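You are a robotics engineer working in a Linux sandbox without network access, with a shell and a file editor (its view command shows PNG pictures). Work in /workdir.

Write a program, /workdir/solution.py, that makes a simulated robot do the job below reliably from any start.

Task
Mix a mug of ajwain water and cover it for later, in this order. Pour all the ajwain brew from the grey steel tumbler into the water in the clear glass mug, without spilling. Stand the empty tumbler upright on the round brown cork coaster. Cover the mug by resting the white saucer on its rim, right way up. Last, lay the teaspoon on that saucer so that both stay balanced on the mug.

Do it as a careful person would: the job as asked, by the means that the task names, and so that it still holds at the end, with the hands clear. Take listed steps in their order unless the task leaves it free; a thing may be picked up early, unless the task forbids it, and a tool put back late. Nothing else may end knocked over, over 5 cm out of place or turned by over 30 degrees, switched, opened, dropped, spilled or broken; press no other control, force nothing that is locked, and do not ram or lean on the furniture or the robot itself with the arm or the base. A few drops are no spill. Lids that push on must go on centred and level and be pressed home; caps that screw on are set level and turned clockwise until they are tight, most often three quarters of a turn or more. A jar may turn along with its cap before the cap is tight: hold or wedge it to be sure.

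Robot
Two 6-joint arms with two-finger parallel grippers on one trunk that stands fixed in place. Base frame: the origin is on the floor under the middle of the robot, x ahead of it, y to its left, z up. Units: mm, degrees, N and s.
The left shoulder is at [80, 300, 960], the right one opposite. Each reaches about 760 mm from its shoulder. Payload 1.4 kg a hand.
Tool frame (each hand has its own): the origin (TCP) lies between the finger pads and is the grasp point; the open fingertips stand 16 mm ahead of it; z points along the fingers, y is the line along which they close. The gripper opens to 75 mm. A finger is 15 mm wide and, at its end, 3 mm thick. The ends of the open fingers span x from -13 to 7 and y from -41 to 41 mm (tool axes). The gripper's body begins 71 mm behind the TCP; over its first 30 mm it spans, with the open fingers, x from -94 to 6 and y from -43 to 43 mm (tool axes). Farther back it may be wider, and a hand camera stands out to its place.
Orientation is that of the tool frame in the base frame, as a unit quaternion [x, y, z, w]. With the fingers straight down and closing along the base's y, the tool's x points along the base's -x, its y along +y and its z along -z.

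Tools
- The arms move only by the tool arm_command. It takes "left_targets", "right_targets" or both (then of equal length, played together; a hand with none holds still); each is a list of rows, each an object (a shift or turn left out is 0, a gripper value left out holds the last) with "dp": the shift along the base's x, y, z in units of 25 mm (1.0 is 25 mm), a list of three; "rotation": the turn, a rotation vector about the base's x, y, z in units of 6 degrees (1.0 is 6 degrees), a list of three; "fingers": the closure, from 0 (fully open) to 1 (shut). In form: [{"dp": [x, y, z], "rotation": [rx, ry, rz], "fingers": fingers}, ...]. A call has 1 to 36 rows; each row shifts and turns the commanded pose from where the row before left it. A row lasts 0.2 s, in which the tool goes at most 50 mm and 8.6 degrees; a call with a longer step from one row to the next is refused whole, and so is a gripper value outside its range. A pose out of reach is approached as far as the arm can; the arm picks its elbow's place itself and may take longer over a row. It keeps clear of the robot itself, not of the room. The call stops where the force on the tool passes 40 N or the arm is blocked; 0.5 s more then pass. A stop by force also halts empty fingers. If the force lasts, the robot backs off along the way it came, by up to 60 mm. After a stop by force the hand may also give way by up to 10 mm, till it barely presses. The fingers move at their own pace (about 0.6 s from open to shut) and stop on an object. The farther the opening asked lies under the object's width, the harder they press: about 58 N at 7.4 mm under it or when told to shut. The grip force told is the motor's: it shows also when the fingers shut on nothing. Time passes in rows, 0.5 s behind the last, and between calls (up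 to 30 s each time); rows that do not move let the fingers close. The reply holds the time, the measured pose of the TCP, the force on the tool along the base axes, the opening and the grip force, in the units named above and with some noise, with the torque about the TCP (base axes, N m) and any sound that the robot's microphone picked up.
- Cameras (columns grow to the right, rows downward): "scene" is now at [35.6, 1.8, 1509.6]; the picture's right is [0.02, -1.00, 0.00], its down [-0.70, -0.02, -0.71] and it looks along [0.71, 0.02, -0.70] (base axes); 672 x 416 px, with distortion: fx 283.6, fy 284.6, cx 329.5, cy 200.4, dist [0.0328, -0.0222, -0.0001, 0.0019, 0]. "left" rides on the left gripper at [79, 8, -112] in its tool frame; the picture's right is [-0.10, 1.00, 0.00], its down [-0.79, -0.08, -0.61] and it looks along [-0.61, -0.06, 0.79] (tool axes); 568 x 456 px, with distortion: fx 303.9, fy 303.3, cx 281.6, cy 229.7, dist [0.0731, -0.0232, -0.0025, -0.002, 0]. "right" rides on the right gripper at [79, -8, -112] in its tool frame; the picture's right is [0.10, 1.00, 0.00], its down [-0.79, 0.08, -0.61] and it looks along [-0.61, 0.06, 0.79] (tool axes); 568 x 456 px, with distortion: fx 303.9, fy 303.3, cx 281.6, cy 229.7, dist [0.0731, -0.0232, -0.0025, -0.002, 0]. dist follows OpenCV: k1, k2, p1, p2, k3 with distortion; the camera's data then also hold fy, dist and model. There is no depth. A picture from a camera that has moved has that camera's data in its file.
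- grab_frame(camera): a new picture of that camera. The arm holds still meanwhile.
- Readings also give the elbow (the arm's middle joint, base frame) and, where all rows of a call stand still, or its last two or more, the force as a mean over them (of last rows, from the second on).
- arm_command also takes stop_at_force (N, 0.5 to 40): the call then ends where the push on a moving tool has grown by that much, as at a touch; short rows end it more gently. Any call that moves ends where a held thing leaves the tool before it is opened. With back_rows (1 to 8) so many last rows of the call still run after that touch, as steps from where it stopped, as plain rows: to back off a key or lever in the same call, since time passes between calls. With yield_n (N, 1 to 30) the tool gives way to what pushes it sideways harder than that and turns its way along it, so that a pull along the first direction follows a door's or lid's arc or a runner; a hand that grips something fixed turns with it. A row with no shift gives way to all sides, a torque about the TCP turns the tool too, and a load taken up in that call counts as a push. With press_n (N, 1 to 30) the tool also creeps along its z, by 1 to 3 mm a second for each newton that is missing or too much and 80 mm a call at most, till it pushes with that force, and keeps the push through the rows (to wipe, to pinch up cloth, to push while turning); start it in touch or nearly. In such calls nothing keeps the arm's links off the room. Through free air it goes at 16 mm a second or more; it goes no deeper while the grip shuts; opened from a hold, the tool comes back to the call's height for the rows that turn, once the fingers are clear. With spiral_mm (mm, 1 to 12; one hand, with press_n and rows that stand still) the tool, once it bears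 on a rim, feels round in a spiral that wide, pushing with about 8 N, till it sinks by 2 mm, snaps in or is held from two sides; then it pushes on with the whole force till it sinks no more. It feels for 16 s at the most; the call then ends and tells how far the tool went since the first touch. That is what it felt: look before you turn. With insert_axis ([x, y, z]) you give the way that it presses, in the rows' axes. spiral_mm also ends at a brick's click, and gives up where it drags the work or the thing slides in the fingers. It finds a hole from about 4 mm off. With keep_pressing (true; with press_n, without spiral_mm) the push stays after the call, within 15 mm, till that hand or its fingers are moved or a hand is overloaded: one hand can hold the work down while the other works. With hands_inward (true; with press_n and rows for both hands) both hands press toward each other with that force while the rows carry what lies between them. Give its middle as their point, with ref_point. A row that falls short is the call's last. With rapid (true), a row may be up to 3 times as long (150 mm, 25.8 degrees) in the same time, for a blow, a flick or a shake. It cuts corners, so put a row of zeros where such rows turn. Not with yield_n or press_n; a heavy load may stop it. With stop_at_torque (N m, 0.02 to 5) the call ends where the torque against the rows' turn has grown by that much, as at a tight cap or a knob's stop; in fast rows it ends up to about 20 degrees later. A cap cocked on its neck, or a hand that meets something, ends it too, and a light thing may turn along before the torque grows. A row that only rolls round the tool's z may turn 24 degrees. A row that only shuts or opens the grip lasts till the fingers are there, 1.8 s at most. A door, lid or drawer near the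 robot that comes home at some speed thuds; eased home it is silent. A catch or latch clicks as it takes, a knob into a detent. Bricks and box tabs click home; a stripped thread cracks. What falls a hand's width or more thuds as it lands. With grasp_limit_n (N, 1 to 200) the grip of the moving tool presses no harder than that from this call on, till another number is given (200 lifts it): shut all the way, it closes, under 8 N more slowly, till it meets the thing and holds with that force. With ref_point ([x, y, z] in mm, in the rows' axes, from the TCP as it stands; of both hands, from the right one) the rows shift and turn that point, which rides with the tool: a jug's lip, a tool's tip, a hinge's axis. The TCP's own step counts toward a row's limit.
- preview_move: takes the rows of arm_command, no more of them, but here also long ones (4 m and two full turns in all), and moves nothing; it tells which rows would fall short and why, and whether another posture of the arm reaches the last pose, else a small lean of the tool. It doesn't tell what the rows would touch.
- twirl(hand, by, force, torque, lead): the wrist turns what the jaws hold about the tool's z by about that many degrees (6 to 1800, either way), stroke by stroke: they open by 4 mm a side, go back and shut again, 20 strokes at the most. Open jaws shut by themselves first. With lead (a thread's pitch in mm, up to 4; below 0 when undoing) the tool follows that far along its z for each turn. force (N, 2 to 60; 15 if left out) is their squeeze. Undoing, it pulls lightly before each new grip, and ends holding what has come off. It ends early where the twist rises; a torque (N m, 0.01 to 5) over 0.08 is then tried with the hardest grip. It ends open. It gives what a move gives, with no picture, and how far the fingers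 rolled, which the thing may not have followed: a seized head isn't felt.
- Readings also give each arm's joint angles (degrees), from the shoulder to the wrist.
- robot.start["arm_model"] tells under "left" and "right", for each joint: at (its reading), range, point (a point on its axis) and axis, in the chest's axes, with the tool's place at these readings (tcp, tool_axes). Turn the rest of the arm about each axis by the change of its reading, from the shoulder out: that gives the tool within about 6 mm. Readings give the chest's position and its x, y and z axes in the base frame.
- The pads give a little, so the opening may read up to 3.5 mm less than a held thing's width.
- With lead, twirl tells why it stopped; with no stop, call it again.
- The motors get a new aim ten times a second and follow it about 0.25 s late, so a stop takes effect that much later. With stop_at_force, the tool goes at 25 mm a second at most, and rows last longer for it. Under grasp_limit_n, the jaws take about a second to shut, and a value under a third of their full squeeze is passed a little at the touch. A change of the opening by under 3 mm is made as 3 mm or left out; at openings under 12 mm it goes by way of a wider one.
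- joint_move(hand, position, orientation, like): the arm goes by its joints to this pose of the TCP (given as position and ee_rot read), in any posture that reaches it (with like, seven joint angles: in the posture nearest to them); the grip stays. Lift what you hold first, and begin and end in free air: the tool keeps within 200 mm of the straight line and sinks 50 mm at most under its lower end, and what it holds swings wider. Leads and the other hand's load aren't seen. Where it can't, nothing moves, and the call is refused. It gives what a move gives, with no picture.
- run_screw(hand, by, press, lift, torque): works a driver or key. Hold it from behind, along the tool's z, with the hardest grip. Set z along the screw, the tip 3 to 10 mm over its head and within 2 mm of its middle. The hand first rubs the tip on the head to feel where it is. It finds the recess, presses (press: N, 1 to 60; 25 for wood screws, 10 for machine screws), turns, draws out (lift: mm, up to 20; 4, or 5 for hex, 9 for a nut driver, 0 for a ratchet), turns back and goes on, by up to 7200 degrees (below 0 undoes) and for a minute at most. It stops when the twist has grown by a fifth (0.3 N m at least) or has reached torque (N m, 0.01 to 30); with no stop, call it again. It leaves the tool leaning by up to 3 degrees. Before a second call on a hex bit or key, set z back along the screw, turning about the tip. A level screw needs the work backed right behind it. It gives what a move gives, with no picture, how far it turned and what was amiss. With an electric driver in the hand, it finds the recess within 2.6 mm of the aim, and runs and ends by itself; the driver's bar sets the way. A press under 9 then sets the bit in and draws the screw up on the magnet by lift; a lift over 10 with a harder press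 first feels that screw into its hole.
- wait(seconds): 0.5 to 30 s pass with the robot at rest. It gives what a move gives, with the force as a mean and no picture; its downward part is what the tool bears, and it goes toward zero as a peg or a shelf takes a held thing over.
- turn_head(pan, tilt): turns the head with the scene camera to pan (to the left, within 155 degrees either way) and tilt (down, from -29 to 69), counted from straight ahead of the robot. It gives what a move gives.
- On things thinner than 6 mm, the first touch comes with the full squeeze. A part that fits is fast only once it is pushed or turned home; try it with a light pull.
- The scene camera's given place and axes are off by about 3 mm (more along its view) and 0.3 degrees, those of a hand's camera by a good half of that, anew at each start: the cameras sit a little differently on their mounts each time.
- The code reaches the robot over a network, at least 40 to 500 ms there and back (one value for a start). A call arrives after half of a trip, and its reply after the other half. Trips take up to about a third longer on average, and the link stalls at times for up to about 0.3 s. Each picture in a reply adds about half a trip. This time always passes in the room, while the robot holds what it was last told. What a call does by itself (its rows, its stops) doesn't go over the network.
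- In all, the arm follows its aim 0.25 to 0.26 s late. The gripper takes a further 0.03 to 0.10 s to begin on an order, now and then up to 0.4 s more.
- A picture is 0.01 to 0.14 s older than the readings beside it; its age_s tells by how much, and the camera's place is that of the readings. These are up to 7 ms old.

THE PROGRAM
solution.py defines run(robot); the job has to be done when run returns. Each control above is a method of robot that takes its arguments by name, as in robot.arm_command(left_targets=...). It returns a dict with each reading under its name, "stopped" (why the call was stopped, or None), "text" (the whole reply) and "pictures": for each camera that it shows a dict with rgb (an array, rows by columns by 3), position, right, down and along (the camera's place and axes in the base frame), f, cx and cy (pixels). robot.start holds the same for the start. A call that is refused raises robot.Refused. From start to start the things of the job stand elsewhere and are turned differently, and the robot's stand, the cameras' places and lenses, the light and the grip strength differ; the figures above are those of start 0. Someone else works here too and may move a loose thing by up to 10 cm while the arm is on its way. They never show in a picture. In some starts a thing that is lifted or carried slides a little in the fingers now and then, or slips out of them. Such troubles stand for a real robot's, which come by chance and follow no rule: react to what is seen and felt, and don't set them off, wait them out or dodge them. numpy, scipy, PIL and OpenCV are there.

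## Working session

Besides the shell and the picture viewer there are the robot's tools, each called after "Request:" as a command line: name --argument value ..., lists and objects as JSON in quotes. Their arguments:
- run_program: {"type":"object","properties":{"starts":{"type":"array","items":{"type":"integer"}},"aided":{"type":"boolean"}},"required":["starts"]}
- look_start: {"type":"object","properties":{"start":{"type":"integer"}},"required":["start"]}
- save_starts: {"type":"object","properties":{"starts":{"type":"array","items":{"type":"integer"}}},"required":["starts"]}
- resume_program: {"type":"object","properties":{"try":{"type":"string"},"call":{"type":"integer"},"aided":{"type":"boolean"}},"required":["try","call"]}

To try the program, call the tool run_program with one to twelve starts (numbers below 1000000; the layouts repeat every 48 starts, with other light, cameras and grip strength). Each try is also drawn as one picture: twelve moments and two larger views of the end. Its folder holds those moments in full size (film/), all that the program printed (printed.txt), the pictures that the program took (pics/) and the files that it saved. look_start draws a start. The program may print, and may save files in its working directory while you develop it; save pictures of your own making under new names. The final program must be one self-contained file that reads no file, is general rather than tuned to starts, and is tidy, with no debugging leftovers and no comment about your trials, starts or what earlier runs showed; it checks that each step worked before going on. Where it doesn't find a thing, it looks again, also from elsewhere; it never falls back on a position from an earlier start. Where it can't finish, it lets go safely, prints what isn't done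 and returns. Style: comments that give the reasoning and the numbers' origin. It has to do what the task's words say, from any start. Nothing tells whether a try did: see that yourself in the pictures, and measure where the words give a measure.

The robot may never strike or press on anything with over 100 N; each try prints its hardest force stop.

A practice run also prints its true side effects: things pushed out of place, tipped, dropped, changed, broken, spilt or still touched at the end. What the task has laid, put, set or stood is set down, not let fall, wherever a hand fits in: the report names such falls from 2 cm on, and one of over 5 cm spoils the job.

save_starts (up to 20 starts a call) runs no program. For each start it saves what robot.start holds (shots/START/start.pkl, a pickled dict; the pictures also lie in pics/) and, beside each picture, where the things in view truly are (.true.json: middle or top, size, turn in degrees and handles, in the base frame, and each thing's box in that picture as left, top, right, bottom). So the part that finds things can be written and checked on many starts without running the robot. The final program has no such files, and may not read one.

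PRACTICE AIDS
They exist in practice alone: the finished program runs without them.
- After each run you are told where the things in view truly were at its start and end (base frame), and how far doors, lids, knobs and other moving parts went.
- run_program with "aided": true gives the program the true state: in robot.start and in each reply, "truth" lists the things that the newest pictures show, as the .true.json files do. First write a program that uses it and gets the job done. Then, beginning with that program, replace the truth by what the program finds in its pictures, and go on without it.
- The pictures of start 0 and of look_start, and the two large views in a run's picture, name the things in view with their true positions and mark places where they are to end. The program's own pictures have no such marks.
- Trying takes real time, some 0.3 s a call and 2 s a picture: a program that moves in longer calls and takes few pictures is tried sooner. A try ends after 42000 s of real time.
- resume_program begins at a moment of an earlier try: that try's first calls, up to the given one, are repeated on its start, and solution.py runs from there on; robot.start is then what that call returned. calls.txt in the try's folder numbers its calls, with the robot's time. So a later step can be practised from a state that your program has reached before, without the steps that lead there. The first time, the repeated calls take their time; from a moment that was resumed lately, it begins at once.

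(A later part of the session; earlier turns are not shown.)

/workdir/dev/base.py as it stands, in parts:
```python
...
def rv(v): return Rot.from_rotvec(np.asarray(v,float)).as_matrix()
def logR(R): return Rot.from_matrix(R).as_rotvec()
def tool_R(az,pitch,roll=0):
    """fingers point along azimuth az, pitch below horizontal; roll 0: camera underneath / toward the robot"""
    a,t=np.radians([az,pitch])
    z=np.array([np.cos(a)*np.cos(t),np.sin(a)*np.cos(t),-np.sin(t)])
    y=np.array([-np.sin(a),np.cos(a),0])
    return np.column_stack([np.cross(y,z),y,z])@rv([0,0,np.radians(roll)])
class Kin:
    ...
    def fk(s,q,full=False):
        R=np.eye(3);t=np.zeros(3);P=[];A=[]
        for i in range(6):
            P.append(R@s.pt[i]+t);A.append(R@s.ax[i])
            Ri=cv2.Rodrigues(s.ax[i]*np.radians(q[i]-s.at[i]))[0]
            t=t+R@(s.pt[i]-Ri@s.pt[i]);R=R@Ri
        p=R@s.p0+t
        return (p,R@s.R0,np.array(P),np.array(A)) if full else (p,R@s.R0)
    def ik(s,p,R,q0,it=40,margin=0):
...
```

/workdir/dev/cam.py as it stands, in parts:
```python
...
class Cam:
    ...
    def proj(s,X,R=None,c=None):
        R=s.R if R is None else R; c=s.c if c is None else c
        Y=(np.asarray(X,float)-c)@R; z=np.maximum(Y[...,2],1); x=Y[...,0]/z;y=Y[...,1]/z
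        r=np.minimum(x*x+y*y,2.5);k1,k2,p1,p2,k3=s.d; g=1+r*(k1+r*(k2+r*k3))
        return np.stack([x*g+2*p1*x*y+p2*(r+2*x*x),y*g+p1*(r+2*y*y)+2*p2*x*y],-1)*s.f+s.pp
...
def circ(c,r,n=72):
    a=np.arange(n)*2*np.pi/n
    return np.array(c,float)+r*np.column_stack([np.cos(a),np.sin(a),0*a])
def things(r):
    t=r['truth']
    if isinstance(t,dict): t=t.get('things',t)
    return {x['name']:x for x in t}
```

View /workdir/dev/t.png

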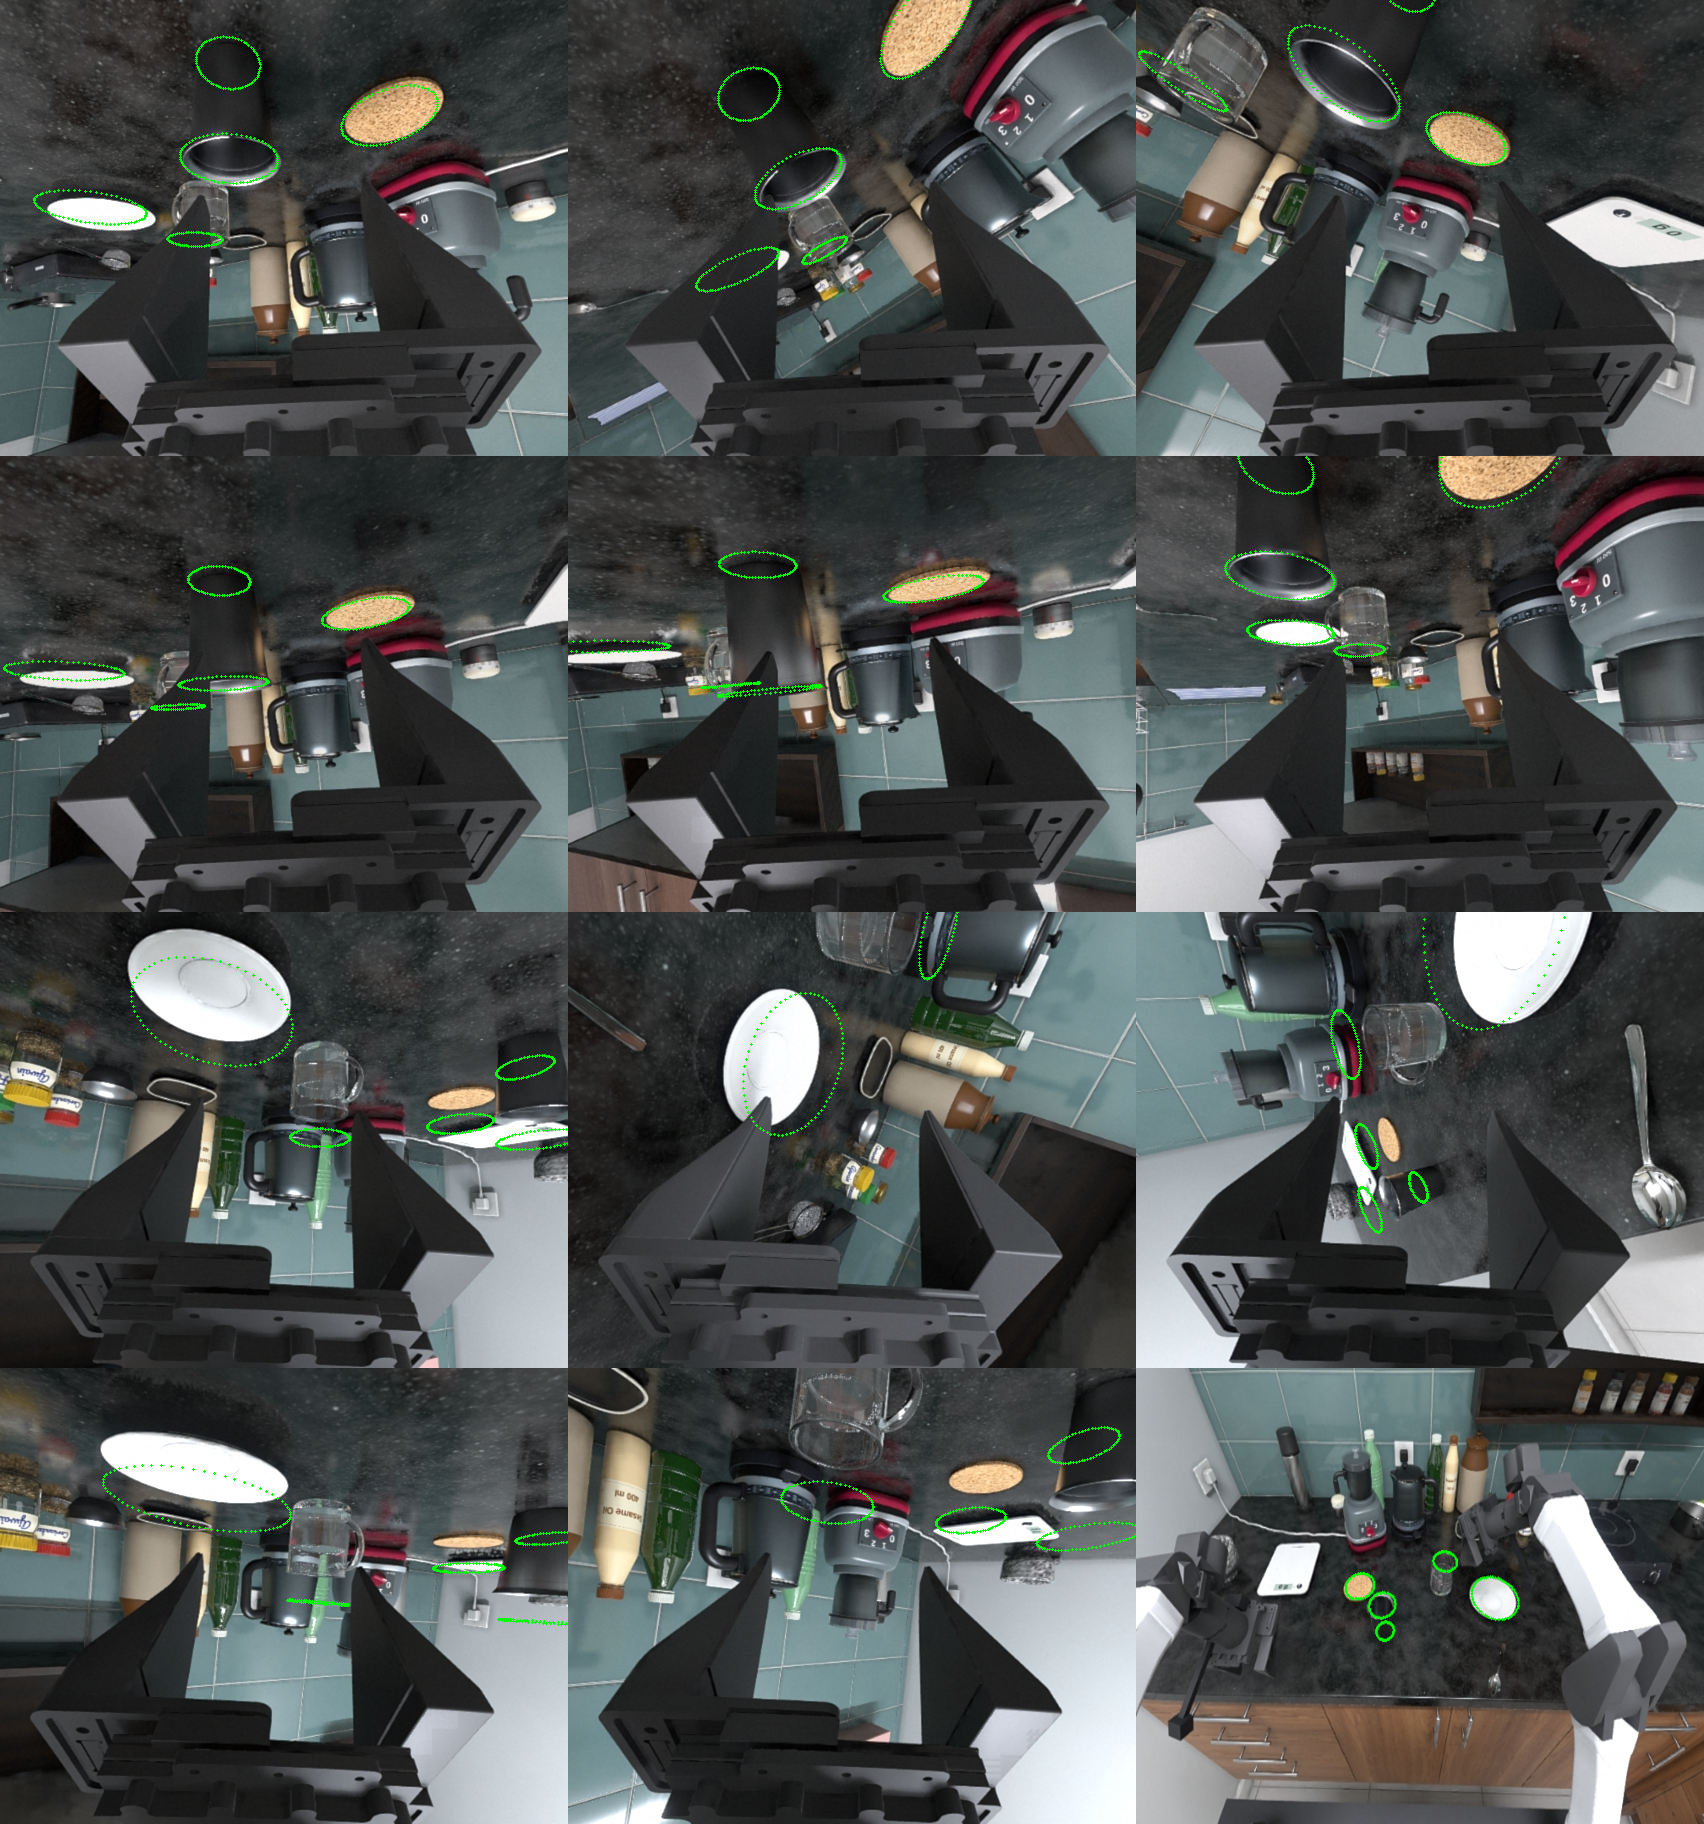

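```bash
cd /workdir; cat > dev/e3.py <<'E'
def run(robot):
    import pickle
    log=[]
    s=robot.start
    T={x['name']:x for x in s['truth']}
    rng=np.random.default_rng(2)
    K={h:Kin(s['arm_model'][h],np.array(s['chest position'])) for h in('left','right')}
    st={'r':s}
    def jm(h,p,R):
        try: r=robot.joint_move(hand=h,position=list(map(float,p)),orientation=list(map(float,Rot.from_matrix(R).as_quat())))
        except robot.Refused as e:
            print(e); return False
        st['r']=r; return True
    def g(c):
        r=robot.grab_frame(camera=c); log.append((c,st['r'],r))
    def vis(h,p,R,X):
        c=p+R@np.array([79,0,-112.]); C=R@np.array([[0,1,0],[-.79,0,-.61],[-.61,0,.79]]).T
        Y=(X-c)@C
        u=Y[:2]/Y[2]*304
        return Y[2]>0 and abs(u[0])<230 and -190<u[1]<-20
    P=[np.array(T[n]['centre'],float) for n in ('saucer','coaster','steel tumbler')]; P[2][2]=1003
    for h,sg in (('left',1),('right',-1)):
        n=0
        for it in range(200000):
            p=np.array([rng.uniform(330,700),sg*rng.uniform(-50,400),rng.uniform(1000,1160)])
            az=np.degrees(np.arctan2(p[1]-300*sg,p[0]-60))
            R=tool_R(az+rng.uniform(-50,50),rng.uniform(20,80),rng.uniform(-100,100))
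            pts=p+np.array([[0,0,16],[90,0,-115],[-94,60,-70],[-94,-60,-70],[6,60,-70],[6,-60,-70]])@R.T
            near=min(np.linalg.norm(p[:2]-T[k]['centre'][:2]) for k in ('steel tumbler','glass mug'))
            if pts[:,2].min()<1035: continue
            if sum(vis(h,p,R,X) for X in P)<2: continue
            q,e=K[h].ik(p,R,K[h].at,margin=5)
            if e>1: continue
            if not jm(h,p,R): continue
            g(h); n+=1
            if n>=24: break
        jm(h,[300,sg*420,1060],tool_R(sg*20,70))
    g('scene')
    pickle.dump((s,log),open('log.pkl','wb'))
E
cat dev/base.py dev/e3.py > solution.py
```

```text
(no output)
```

Request:
run_program --starts '[0,4,13]' --aided true

```text
start 0: the program ran to its end; ended at 100 s after 99 calls; force stops 0; side effects: none; picture: runs/007_start0/film.png
truly, at the start (base frame, mm): steel tumbler middle [496.0, 105.0, 957.0], turned -104.0 degrees; glass mug middle [638.0, -82.0, 955.0], turned 169.0 degrees; coaster middle [643.0, 210.0, 913.0], turned -127.0 degrees; saucer middle [598.0, -252.0, 920.0], turned -147.0 degrees; rim of the glass mug top [653.0, -85.0, 1000.0], turned -23.0 degrees; teaspoon middle [401.0, -230.0, 918.0], turned 153.0 degrees; kitchen scale tare button middle [628.0, 409.0, 929.0], slid to -0.0 (shut 0.0, open 2.0)
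truly, at the end (base frame, mm): steel tumbler middle [496.0, 105.0, 957.0], turned -104.0 degrees; glass mug middle [638.0, -82.0, 955.0], turned 169.0 degrees; coaster middle [643.0, 210.0, 913.0], turned -127.0 degrees; saucer middle [598.0, -252.0, 920.0], turned -147.0 degrees; rim of the glass mug top [653.0, -85.0, 1000.0], turned -23.0 degrees; teaspoon middle [401.0, -230.0, 918.0], turned 153.0 degrees; kitchen scale tare button middle [628.0, 409.0, 929.0], slid to -0.0 (shut 0.0, open 2.0); top drawer middle [572.0, 590.0, 779.0], slid to 0.0 (shut 0.0, open 475.0); kitchen scale middle [710.0, 470.0, 919.0], turned -86.0 degrees
truly, parts that move: kitchen scale tare button slides from 0 (shut) to 2 (open) mm: -0 at the start, -0 to -0 on the way, -0 at the end; grinder dial turns from 0 (shut) to 144 (open) degrees: 0 at the start, 0 to 0 on the way, 0 at the end; kettle switch turns from 0 (shut) to 14 (open) degrees: 0 at the start, 0 to 0 on the way, 0 at the end; kettle lid turns from 0 (shut) to 82 (open) degrees: -0 at the start, -0 to -0 on the way, -0 at the end; top drawer slides from 0 (shut) to 475 (open) mm: 0 at the start, 0 to 0 on the way, 0 at the end

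start 4: the program ran to its end; ended at 116 s after 99 calls; force stops 0; side effects: none; picture: runs/007_start4/film.png
truly, at the start (base frame, mm): steel tumbler middle [428.0, 152.0, 957.0], turned 124.0 degrees; glass mug middle [655.0, -23.0, 955.0], turned 28.0 degrees; coaster middle [664.0, 216.0, 913.0], turned 126.0 degrees; saucer middle [607.0, -266.0, 920.0], turned -125.0 degrees; rim of the glass mug top [642.0, -30.0, 1000.0], turned -164.0 degrees; teaspoon middle [431.0, -40.0, 918.0], turned -24.0 degrees; kitchen scale tare button middle [628.0, 409.0, 929.0], slid to -0.0 (shut 0.0, open 2.0)
truly, at the end (base frame, mm): steel tumbler middle [428.0, 152.0, 957.0], turned 124.0 degrees; glass mug middle [655.0, -23.0, 955.0], turned 28.0 degrees; coaster middle [664.0, 216.0, 913.0], turned 126.0 degrees; saucer middle [607.0, -266.0, 920.0], turned -125.0 degrees; rim of the glass mug top [642.0, -30.0, 1000.0], turned -164.0 degrees; teaspoon middle [431.0, -40.0, 918.0], turned -24.0 degrees; kitchen scale tare button middle [628.0, 409.0, 929.0], slid to -0.0 (shut 0.0, open 2.0); top drawer middle [572.0, 590.0, 779.0], slid to 0.0 (shut 0.0, open 475.0); kitchen scale middle [710.0, 470.0, 919.0], turned -86.0 degrees
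truly, parts that move: kitchen scale tare button slides from 0 (shut) to 2 (open) mm: -0 at the start, -0 to -0 on the way, -0 at the end; grinder dial turns from 0 (shut) to 144 (open) degrees: 0 at the start, 0 to 0 on the way, 0 at the end; kettle switch turns from 0 (shut) to 14 (open) degrees: 0 at the start, 0 to 0 on the way, 0 at the end; top drawer slides from 0 (shut) to 475 (open) mm: 0 at the start, 0 to 0 on the way, 0 at the end; kettle lid turns from 0 (shut) to 82 (open) degrees: -0 at the start, -0 to -0 on the way, -0 at the end

start 13: the program ran to its end; ended at 72 s after 99 calls; force stops 0; side effects: none; picture: runs/007_start13/film.png
truly, at the start (base frame, mm): steel tumbler middle [508.0, 99.0, 957.0], turned -74.0 degrees; glass mug middle [691.0, -51.0, 955.0], turned 124.0 degrees; coaster middle [659.0, 129.0, 913.0], turned 40.0 degrees; saucer middle [621.0, -229.0, 920.0], turned 155.0 degrees; rim of the glass mug top [699.0, -63.0, 1000.0], turned -68.0 degrees; teaspoon middle [415.0, -85.0, 918.0], turned 129.0 degrees; kitchen scale tare button middle [628.0, 409.0, 929.0], slid to -0.0 (shut 0.0, open 2.0)
truly, at the end (base frame, mm): steel tumbler middle [508.0, 99.0, 957.0], turned -74.0 degrees; glass mug middle [691.0, -51.0, 955.0], turned 124.0 degrees; coaster middle [659.0, 129.0, 913.0], turned 40.0 degrees; saucer middle [621.0, -229.0, 920.0], turned 155.0 degrees; rim of the glass mug top [699.0, -63.0, 1000.0], turned -68.0 degrees; teaspoon middle [415.0, -85.0, 918.0], turned 129.0 degrees; kitchen scale tare button middle [628.0, 409.0, 929.0], slid to -0.0 (shut 0.0, open 2.0); top drawer middle [572.0, 590.0, 779.0], slid to 0.0 (shut 0.0, open 475.0); kitchen scale middle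 [710.0, 470.0, 919.0], turned -86.0 degrees
truly, parts that move: kitchen scale tare button slides from 0 (shut) to 2 (open) mm: -0 at the start, -0 to -0 on the way, -0 at the end; grinder dial turns from 0 (shut) to 144 (open) degrees: 0 at the start, 0 to 0 on the way, 0 at the end; kettle switch turns from 0 (shut) to 14 (open) degrees: 0 at the start, 0 to 0 on the way, 0 at the end; kettle lid turns from 0 (shut) to 82 (open) degrees: -0 at the start, -0 to -0 on the way, -0 at the end; top drawer slides from 0 (shut) to 475 (open) mm: 0 at the start, 0 to 0 on the way, 0 at the end
```

```bash
cd /workdir; cat > dev/a4.py <<'E'
from cam import *
np.set_printoptions(precision=1,suppress=True,linewidth=200)
def hand_mask(cam,p,R,w):
    m=np.zeros(cam.rgb.shape[:2],np.uint8)
    def hull(P):
        cv2.fillConvexPoly(m,cv2.convexHull(np.round(cam.proj(p+np.array(P,float)@R.T)).astype(np.int32)),1)
    for s in(1,-1):
        hull([[x,s*(w/2+y),z] for x,y,z in[(7,0,16),(-13,0,16),(7,3,16),(-13,3,16),(8,0,-68),(8,25,-68),(-70,0,-68),(-70,25,-68)]])
    hull([[x,y,z] for x in(8,-60) for y in(-55,55) for z in(-68,-100)])
    return cv2.dilate(m,np.ones((15,15)))>0
def samp(im,uv): return map_coordinates(im,[uv[...,1],uv[...,0]],order=1,mode='nearest')
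def fitpose(cam,p,R,T,dbg=None):
    rgb=cv2.GaussianBlur(cam.rgb.astype(np.float32),(0,0),0.8); g=rgb.mean(2); o=rgb[...,0]-rgb[...,2]
    mask=hand_mask(cam,p,R,75); H,W=g.shape
    C=[(circ([*T['saucer']['centre'][:2],929.3],75),g/150,'s'),(circ([*T['coaster']['centre'][:2],916],50),o/70,'c'),(circ([*T['steel tumbler']['centre'][:2],1002.5],37.5),g/100,'t')]
    def P(x,X):
        D=rv(np.radians(x[3:])); return cam.proj(X,D@cam.R,p+x[:3]+D@(cam.c-p))
    def geo(x):
        out=[]
        for X,im,k in C:
            u=P(x,X); t=np.roll(u,-1,0)-np.roll(u,1,0); n=np.column_stack([t[:,1],-t[:,0]]); n/=np.linalg.norm(n,axis=1)[:,None]+1e-9
            if ((u-u.mean(0))*n).sum()<0: n=-n
            ok=(u[:,0]>6)&(u[:,0]<W-7)&(u[:,1]>6)&(u[:,1]<H-7)&((X-cam.c)@cam.R[:,2]>30)
            ok[ok]=~mask[u[ok,1].astype(int),u[ok,0].astype(int)]
            d=X-X.mean(0); v=cam.c-X.mean(0); near=d[:,:2]@v[:2]/np.linalg.norm(d,axis=1)/np.linalg.norm(v[:2])
            if k in 'ct': ok&=near<0.2
            out.append((X[ok],u[ok],n[ok],im,k))
        return out
    def score(x):
        s=0
        for X,u,n,im,k in geo(x):
            s+=np.clip(samp(im,u-3*n)-samp(im,u+3*n),-.3,.8).sum()*(0.5 if k=='t' else 1)
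        return s
    best=max((np.r_[0,0,0,cam.R@[a,b,0]] for a in np.arange(-8,8.1,.8) for b in np.arange(-8,8.1,.8)),key=score)
    x=best; 
    for w in(10,8,6,4,3,2,2):
        obs=[]
        for X,u,n,im,k in geo(x):
            if len(X)<8: continue
            ts=np.arange(-w,w+.01,.25); pr=u[:,None]+n[:,None]*ts[None,:,None]
            e=samp(im,pr-n[:,None]*.7)-samp(im,pr+n[:,None]*.7); j=e.argmax(1); ok=(e.max(1)>.12)&(j>0)&(j<len(ts)-1)
            if ok.sum()>=8: obs.append((X[ok],pr[np.arange(len(j)),j][ok],n[ok],k))
        if not obs: return None
        f=lambda x: np.concatenate([((P(x,X)-u)*n).sum(1)/.5 for X,u,n,k in obs]+[x/[12,12,12,6,6,6]])
        r=least_squares(f,x,loss='cauchy',f_scale=max(1,w/2)); x=r.x
    cov=np.linalg.inv(r.jac.T@r.jac)
    if dbg is not None:
        im=cv2.cvtColor(cam.rgb,cv2.COLOR_RGB2BGR).copy()
        for X,u,n,_,k in geo(x):
            for a in u: cv2.circle(im,tuple(int(round(b)) for b in a),1,(0,255,0),-1)
        dbg.append(im)
    return x,cov,{k:len(X) for X,u,n,k in obs},np.median(abs(r.fun))*.5
if __name__=='__main__':
  for run in sys.argv[1:]:
    s,log=pickle.load(open(run+'/log.pkl','rb')); T=things(s); res=[];dbg=[]
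    for h,st,r in log:
        if h=='scene': continue
        cam=Cam(r['pictures'][h]); p=np.array(st[h+'_position']);R=Rot.from_quat(st[h+'_ee_rot']).as_matrix()
        f=fitpose(cam,p,R,T,dbg)
        if f is None: continue
        q=np.array(st[h+'_joint angles'])[[0,1,3,4,5,6]]
        res.append((h,q,p,R,f,np.array(st[h+'_wrist_force'])))
        if run==sys.argv[1]: print(h,p,q,'err',f[0],'sd',np.sqrt(np.diag(f[1]))[:3],f[2],round(f[3],2))
    pickle.dump((s['arm_model'],res),open(run+'/fits.pkl','wb'))
E
python3 dev/a4.py runs/007_start0 runs/007_start4 runs/007_start13
```

```text
left [ 434.2  171.  1142.5] [ 9.8 12.8 58.6 72.3 67.9  1.2] err [-0.2 -0.5 -1.6  1.  -1.1 -2.1] sd [0.3 0.2 0.2] {'s': 72, 'c': 41, 't': 40} 0.25
left [ 346.8  229.  1078.3] [  3.9 -12.3  97.6  62.5  68.5 -13.9] err [-0.2 -2.1 -0.4  0.7 -0.9 -2.3] sd [0.8 0.5 0.5] {'s': 39, 'c': 29, 't': 27} 0.23
left [ 348.5  195.2 1108.3] [ 3.3  0.2 80.1 78.1 64.  22.6] err [-0.3 -1.3 -1.   0.2 -1.2 -2.3] sd [0.8 0.3 0.5] {'s': 72, 'c': 27, 't': 41} 0.24
left [ 347.2  268.2 1124.3] [ 24.1 -38.4 122.7  33.6 109.4 -51.9] err [ 0.7  0.7  0.8  2.7  0.3 -2.5] sd [2.  3.9 3.1] {'c': 41, 't': 19} 0.12
left [ 382.3  155.3 1143.8] [ 1.8 -3.3 89.1 53.  40.5 16.2] err [ 0.1 -1.4 -1.4  0.7 -2.  -1.5] sd [0.5 0.3 0.3] {'s': 72, 'c': 24, 't': 41} 0.25
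left [ 399.4  152.3 1136.7] [19.7 -1.5 77.5 70.4 96.5 87.5] err [-1.5 -2.  -3.6  1.6  0.2 -2.4] sd [1.5 0.7 1.1] {'c': 41, 't': 41} 0.07
left [ 385.3  206.6 1084.5] [  1.7 -11.9 102.9  47.   66.2  24.3] err [-0.8 -1.4 -1.7  1.2 -1.  -2. ] sd [0.8 0.4 0.3] {'s': 48, 'c': 22, 't': 32} 0.22
left [ 531.1  128.1 1087.4] [18.1  5.1 99.1 19.7 99.  94.6] err [-1.8 -0.4 -5.5  2.3 -0.  -1.9] sd [0.5 0.7 0.2] {'c': 21, 't': 41} 0.11
left [ 370.1  135.7 1094.3] [ 39.7 -12.2 101.5  53.8  99.8 -84.9] err [ 1.6 -4.2 -3.7  1.5  0.3 -2.4] sd [1.1 0.9 1.6] {'s': 48, 't': 32} 0.24
left [ 429.9  250.2 1098.1] [ -8.    0.7  88.4  53.1  49.7 -11. ] err [-0.3 -0.8  0.2  0.8 -1.6 -1.7] sd [0.4 0.3 0.2] {'s': 72, 'c': 41, 't': 41} 0.25
left [ 427.7  364.7 1092.6] [-13.4   3.2  79.6  63.5  74.4 -32. ] err [ 0.1 -0.9  0.2  0.6 -0.4 -2.3] sd [0.6 0.5 0.4] {'s': 40, 'c': 40, 't': 38} 0.24
left [ 381.2  -24.5 1067.7] [ 49.3   7.9  87.5  38.  109.9  36.3] err [-2.9 -3.1 -3.6  2.7  0.  -1.6] sd [1.8 1.6 0.7] {'s': 72, 't': 27} 0.14
left [ 411.4  146.7 1066.8] [ 13.4 -21.9 132.7   1.5  79.7  61.4] err [-1.6 -1.9 -3.9  2.6 -0.8 -1.5] sd [1.4 0.5 0.6] {'c': 29, 't': 37} 0.07
left [ 413.5  106.7 1067.9] [ 37.4 -17.2 128.3  10.1 125.3 105. ] err [ 28.2   1.  -11.2   5.5   3.6  -0.3] sd [1.8 0.3 0.4] {'c': 13, 't': 37} 0.23
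left [ 408.7  248.3 1098.4] [ 15.1  -8.6  94.1  51.1 102.4  -7. ] err [-0.5 -2.2 -1.1  1.6  0.4 -2.5] sd [0.5 0.4 0.3] {'s': 29, 'c': 41, 't': 33} 0.23
left [ 400.7  147.  1151.1] [17.4 12.4 54.2 79.9 76.9  8.2] err [-0.  -0.4 -1.7  1.  -0.9 -2.2] sd [0.4 0.2 0.3] {'s': 72, 'c': 41, 't': 41} 0.24
left [ 384.   140.3 1057.3] [ 33.2   1.3  89.7  57.6 109.6  16.4] err [-0.1 -0.1 -2.8  1.7  0.6 -2.3] sd [0.5 0.4 0.3] {'s': 49, 'c': 33, 't': 25} 0.24
left [ 356.2  268.  1110.5] [-19.5 -13.6 102.1  57.6  45.9  24.7] err [-0.8 -1.   0.4  1.  -1.7 -1.7] sd [1.9 2.4 2.3] {'c': 39, 't': 36} 0.05
left [ 377.9   95.3 1068.1] [ 43.   -1.9  94.9  55.7 127.6  78. ] err [-0.4 -0.2 -4.2  2.5  1.2 -2. ] sd [1.6 0.4 0.6] {'c': 21, 't': 36} 0.03
left [ 456.4  317.6 1056.5] [ -9.2   1.4  93.3  46.9  65.4 -35.7] err [ 0.1 -1.5  3.4  1.1 -0.3 -2.1] sd [2.  0.4 1. ] {'s': 53, 'c': 40} 0.02
left [ 362.1  135.1 1085.3] [ 42.6 -23.5 120.1  33.4 104.1 -84.1] err [ 0.8 -4.  -2.2  2.2  0.1 -2.2] sd [1.2 1.2 2.5] {'s': 30, 't': 33} 0.2
left [ 465.4  211.2 1109.6] [  -2.3   -4.6  101.2   39.4   37.8 -102. ] err [  7.4 -36.6 -18.1  -0.3  -1.9  -2.1] sd [0.8 1.9 1.2] {'s': 70, 't': 22} 0.24
left [ 448.2  217.1 1146.9] [  5.1 -15.8 105.3  30.9  59.2 -78.1] err [ 1.  -3.5 -0.9  1.5 -0.8 -1.4] sd [1.2 1.4 1. ] {'s': 54, 't': 38} 0.23
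left [ 426.4  274.5 1135.2] [ -6.6  10.5  61.3  81.5  54.9 -52.2] err [-0.2 -2.9  0.7  0.4 -1.6 -2. ] sd [0.5 0.4 0.3] {'s': 60, 'c': 37, 't': 38} 0.24
right [ 463.1 -271.7 1110.2] [-10.5  17.2  63.3  70.8  49.1 -13.6] err [-8.7 -5.   9.2  0.9 -4.3 -0.6] sd [0.5 0.2 0.4] {'s': 54, 'c': 40, 't': 21} 0.23
right [ 377.2 -133.7 1096.3] [ 15.4 -19.6 114.6  26.6  56.4 -25.2] err [-3.2 69.8 -2.4  0.  -6.  -4.2] sd [12.6 20.8  3.3] {'c': 17, 't': 16} 0.23
right [ 340.7   21.8 1091.2] [ 50.7  18.   61.2  67.8  90.1 -17.7] err [ 2.2  7.3  1.6  4.6 -1.9  4.4] sd [ 7.5 14.9  2.4] {'t': 36} 0.19
right [ 433.6  -50.3 1062.4] [ 36.9  17.5  70.4  56.3 103.8  21.1] err [ -1.8 -15.6 -14.9   3.4  -4.2   6.6] sd [2.2 3.9 1.8] {'s': 28, 't': 19} 0.23
right [ 350.4  -53.5 1127.9] [ 55.9   7.7  72.6  65.2 129.8   7.2] err [ 2.4 12.5  6.8  4.3 -0.3  2.7] sd [10.9 12.2  3.5] {'t': 34} 0.07
right [ 424.2   -6.5 1074.5] [30.4 15.5 76.1 45.9 73.7 31.6] err [ 30.2  35.9 -22.6   6.3 -10.   -0.9] sd [12.   6.6  1.8] {'t': 24} 0.22
right [ 398.3 -121.5 1147.9] [ 30.6  11.5  56.   79.   86.4 -41.3] err [-7.4 14.9  2.   4.8 -2.5 -2. ] sd [1.1 6.7 3.3] {'c': 33, 't': 21} 0.14
right [ 445.5   35.9 1111. ] [32.8 11.3 85.8 30.  79.5 91.1] err [-10.9   5.2  17.4   3.4  -3.1  -0.2] sd [0.9 0.8 0.8] {'c': 41, 't': 32} 0.22
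right [ 342.     8.2 1105.6] [ 54.   15.2  63.1  69.4 116.1  41.2] err [-38.7 -47.9  -5.8   2.6  -0.1  12.4] sd [2.4 4.9 0.9] {'s': 30, 'c': 12, 't': 19} 0.29
right [ 352.2 -195.4 1154. ] [  4.2 -11.2  84.4  70.1  48.5 -55.7] err [-11.2  -9.3  16.4   1.4  -4.5   0.4] sd [2.  5.1 2.2] {'c': 40, 't': 30} 0.17
right [ 457.5  -13.5 1144.5] [ 48.1  10.1  81.5  31.1 114.3 -64.9] err [-12.9   6.4   9.7   4.5  -2.2   0.3] sd [0.7 2.1 1.4] {'c': 40, 't': 9} 0.2
right [ 475.2 -179.9 1141.9] [  7.4  -8.2 101.9  21.3  55.9 -49. ] err [-15.1  -4.   17.8   1.8  -4.    0.5] sd [1.  4.6 2.3] {'c': 40, 't': 24} 0.17
right [ 359.9  -24.6 1094.9] [ 26.7  -3.  101.6  27.6  50.6   9.6] err [ 64.3   5.8 -38.6  13.3  -2.1   0.5] sd [13.   7.8  1.3] {'t': 36} 0.26
right [ 458.9  -91.  1147.9] [  27.     9.2   68.1   63.7   74.  -103.3] err [-8.6  2.9 13.   3.5 -3.2 -0.8] sd [0.8 2.5 2.6] {'c': 40, 't': 31} 0.22
right [ 443.3  -74.1 1080.2] [ 29.7  -2.1 101.6  23.4  79.8 -32.3] err [-22.3  51.2 -28.    9.8  -2.7 -11.1] sd [3.  7.9 1. ] {'c': 26, 't': 40} 0.48
right [ 505.3  -16.5 1117. ] [ 36.2  31.5  43.3  56.8 103.7   6.6] err [-8.7 11.3  8.3  4.  -2.9 -0.7] sd [1.5 2.9 2.1] {'c': 30, 't': 20} 0.15
right [ 386.8  -15.7 1150. ] [ 45.5   5.   73.8  49.  102.8   4. ] err [-6.8 15.1  7.2  5.3 -1.5 -1. ] sd [1.3 2.4 0.8] {'c': 16, 't': 37} 0.22
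right [ 370.5 -148.7 1159.3] [ 7.6 -7.2 85.5 58.1 58.3 35.2] err [-9.5  2.5 14.6  2.  -4.  -0. ] sd [0.7 0.8 0.7] {'s': 50, 'c': 24, 't': 13} 0.24
right [ 494.3  -16.1 1082.3] [ 28.4  28.3  55.3  52.2  69.2 -23.2] err [-9.7  2.2 11.8  3.1 -3.1 -0.2] sd [0.9 2.3 1. ] {'c': 41, 't': 25} 0.15
right [ 547.2 -146.6 1096. ] [ 10.4  21.3  66.6  43.2  59.8 -32.3] err [-9.8 -4.9 14.4  2.  -3.8 -0.1] sd [1.2 4.  2. ] {'c': 41, 't': 21} 0.16
right [ 354.4   52.  1149.8] [ 50.6   2.1  82.8  42.1 105.9  77.3] err [-15.5  12.7  16.5   4.   -2.2   0.1] sd [0.7 0.7 0.6] {'s': 16, 'c': 38, 't': 28} 0.18
right [ 477.3  -32.7 1144. ] [ 29.3  23.5  49.1  61.5  68.7 -50. ] err [-9.8  5.  10.1  3.8 -2.7 -0.7] sd [0.5 2.  1.2] {'c': 40, 't': 33} 0.23
right [ 370.6 -322.5 1110.1] [-13.3  -5.6  83.9  70.7  67.  -22.4] err [-6.4 -3.8 11.4  0.7 -4.5 -0.4] sd [0.6 0.4 0.8] {'s': 72, 'c': 32, 't': 13} 0.24
right [ 373.8 -108.3 1115.4] [ 41.5 -25.3 122.4  18.9  97.8 -75. ] err [-13.1   7.5  13.8   4.2  -2.5  -0.1] sd [1.  4.  1.4] {'c': 26, 't': 31} 0.19
```

```bash
cd /workdir; python3 - <<'E'
s=open('dev/a4.py').read()
s=s.replace("def fitpose(cam,p,R,T,dbg=None):","def fitpose(cam,p,R,T,dbg=None,x0=None):")
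s=s.replace("    best=max((np.r_","    best=x0 if x0 is not None else max((np.r_")
open('dev/a4.py','w').write(s)
E
cat > dev/a5.py <<'E'
from a4 import *
np.set_printoptions(precision=2,suppress=True,linewidth=200)
def err(K,q,d):
    p,R=K.fk(q); p2,R2=K.fk(q+d); return np.r_[p2-p,np.degrees(logR(R2@R.T))]
def grav(K,q):
    p,R,P,A=K.fk(q,True); com=[(P[1]+P[2])/2,(P[2]+P[3])/2,P[4],p+R@[-44,0,-100]]; m=[1.4,1.0,.8,.7]; first=[1,2,3,5]
    return np.array([sum(mm*9.81*np.cross(c-P[j],[0,0,-1])@A[j] for c,mm,f in zip(com,m,first) if f>=j) for j in range(6)])/1000
def fitm(K,D,mode):
    def model(x,q): return err(K,q,x[:6]+(x[6:12]*grav(K,q) if mode else 0))
    def f(x):
        o=[]
        for q,(e,cov,*_) in D:
            L=np.linalg.cholesky(np.linalg.inv(4*cov+np.diag([1,1,1,.1,.1,.1]))); o.append(L.T@(model(x,q)-e))
        return np.concatenate(o+[x/5])
    r=least_squares(f,np.zeros(12),loss='soft_l1'); r=least_squares(f,r.x,loss='cauchy')
    return r.x,lambda q:model(r.x,q),r.cost
if __name__=='__main__':
  for run in sys.argv[1:]:
    s,log=pickle.load(open(run+'/log.pkl','rb')); T=things(s)
    am,res=pickle.load(open(run+'/fits.pkl','rb')); out=[]
    for hand in('left','right'):
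        K=Kin(am[hand],np.array(s['chest position']))
        D=[(r[1],r[4]) for r in res if r[0]==hand]
        x,m,c=fitm(K,D,0); D=[]
        for h,st,r in log:
            if h!=hand: continue
            cam=Cam(r['pictures'][h]); p=np.array(st[h+'_position']);R=Rot.from_quat(st[h+'_ee_rot']).as_matrix(); q=np.array(st[h+'_joint angles'])[[0,1,3,4,5,6]]
            f=fitpose(cam,p,R,T,x0=m(q))
            if f is not None: D.append((q,f)); out.append((h,q,p,R,f,np.array(st[h+'_wrist_force'])))
        for mode in(0,1):
            x,m,c=fitm(K,D,mode)
            good=[(q,f) for q,f in D if np.sqrt(np.diag(f[1])[:3]).max()<1.6]
            E=np.array([f[0]-m(q) for q,f in good])
            print(run,hand,'mode',mode,'off',x[:6],'flex',x[6:] if mode else '','cost',round(c),'n',len(good),'med res',np.median(abs(E),0),'90%',np.percentile(abs(E),90,axis=0),'mean err',np.median([f[0] for q,f in good],0))
    pickle.dump((am,out),open(run+'/fits2.pkl','wb'))
E
python3 dev/a5.py runs/007_start0 runs/007_start4 runs/007_start13
```

```text
runs/007_start0 left mode 0 off [ 0.09  0.07  0.22 -0.04 -0.62 -2.63] flex  cost 48 n 15 med res [0.57 0.98 0.76 0.14 0.18 0.23] 90% [1.35 1.68 1.59 0.52 0.3  0.32] mean err [-0.24 -1.37 -1.36  1.04 -0.91 -2.11]
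runs/007_start0 left mode 1 off [ 0.14 -0.03 -0.97 -0.28 -0.51 -2.67] flex [ 0.    0.03  0.18  0.27 -0.88 -0.  ] cost 45 n 15 med res [0.6  0.74 0.43 0.16 0.2  0.32] 90% [1.29 1.4  1.37 0.43 0.24 0.44] mean err [-0.24 -1.37 -1.36  1.04 -0.91 -2.11]
runs/007_start0 right mode 0 off [ 1.25 -4.1   5.35 -6.01 -0.24  2.19] flex  cost 106 n 7 med res [4.6  6.34 2.63 0.52 0.57 0.16] 90% [ 7.79 13.79 10.84  1.05  0.74  0.53] mean err [-9.45  5.11 11.34  3.48 -3.08 -0.3 ]
runs/007_start0 right mode 1 off [ 1.09 -6.09  6.03 -6.02 -0.31  2.09] flex [ 0.    0.3  -0.3   0.84  1.14  0.01] cost 95 n 7 med res [4.03 7.21 1.19 0.62 0.27 0.15] 90% [ 7.73 12.72  4.11  0.95  0.89  0.37] mean err [-9.45  5.11 11.34  3.48 -3.08 -0.3 ]
runs/007_start4 left mode 0 off [ 0.76  0.8  -0.48  1.01  1.81 -1.25] flex  cost 38 n 19 med res [0.73 1.2  1.35 0.22 0.11 0.09] 90% [1.38 3.02 3.22 0.48 0.31 0.25] mean err [ 0.66 -0.19 -4.37  2.39  0.63 -0.44]
runs/007_start4 left mode 1 off [ 0.88  1.09 -3.37  1.27  1.95 -1.15] flex [ 0.   -0.03  0.47 -0.17 -0.98 -0.03] cost 32 n 19 med res [0.56 1.13 0.44 0.13 0.15 0.17] 90% [1.27 2.13 2.3  0.41 0.35 0.3 ] mean err [ 0.66 -0.19 -4.37  2.39  0.63 -0.44]
runs/007_start4 right mode 0 off [-0.49  1.31 -0.67  0.83 -0.32 -0.74] flex  cost 52 n 7 med res [2.19 4.27 3.22 0.3  0.25 0.33] 90% [2.67 7.3  4.21 0.7  0.36 0.46] mean err [ 3.33  1.21 -3.65 -0.23  0.9  -0.05]
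runs/007_start4 right mode 1 off [-0.32  1.06  0.31 -0.19 -0.02 -0.57] flex [-0.    0.05 -0.16  0.7  -2.15  0.01] cost 48 n 7 med res [1.26 4.17 3.37 0.23 0.34 0.36] 90% [2.22 5.85 5.93 0.6  0.45 0.47] mean err [ 3.33  1.21 -3.65 -0.23  0.9  -0.05]
runs/007_start13 left mode 0 off [ 0.09 -1.91  1.45 -1.76 -0.38 -0.05] flex  cost 46 n 17 med res [1.66 1.4  1.46 0.13 0.13 0.18] 90% [3.78 4.32 2.69 0.29 0.32 0.43] mean err [-3.84 -1.27  5.82 -0.52 -2.22 -0.18]
runs/007_start13 left mode 1 off [ 0.08 -2.93  1.69 -2.24 -0.49 -0.02] flex [-0.    0.18 -0.05  0.6   1.9   0.02] cost 35 n 17 med res [1.43 0.99 0.52 0.16 0.27 0.22] 90% [2.82 4.18 1.32 0.41 0.6  0.45] mean err [-3.84 -1.27  5.82 -0.52 -2.22 -0.18]
runs/007_start13 right mode 0 off [-0.92  1.66 -1.43  2.89 -1.2  -4.93] flex  cost 50 n 11 med res [1.98 2.55 1.15 0.13 0.11 0.14] 90% [3.52 3.8  3.21 1.05 0.41 0.79] mean err [ 1.37 -4.42 -7.12 -1.97  1.25  3.31]
runs/007_start13 right mode 1 off [-0.91  2.16 -0.83  1.43 -1.16 -4.92] flex [ 0.   -0.06 -0.12  1.27 -0.25  0.  ] cost 47 n 11 med res [1.58 2.46 0.73 0.17 0.27 0.12] 90% [3.46 3.87 3.3  1.15 0.58 0.77] mean err [ 1.37 -4.42 -7.12 -1.97  1.25  3.31]
```

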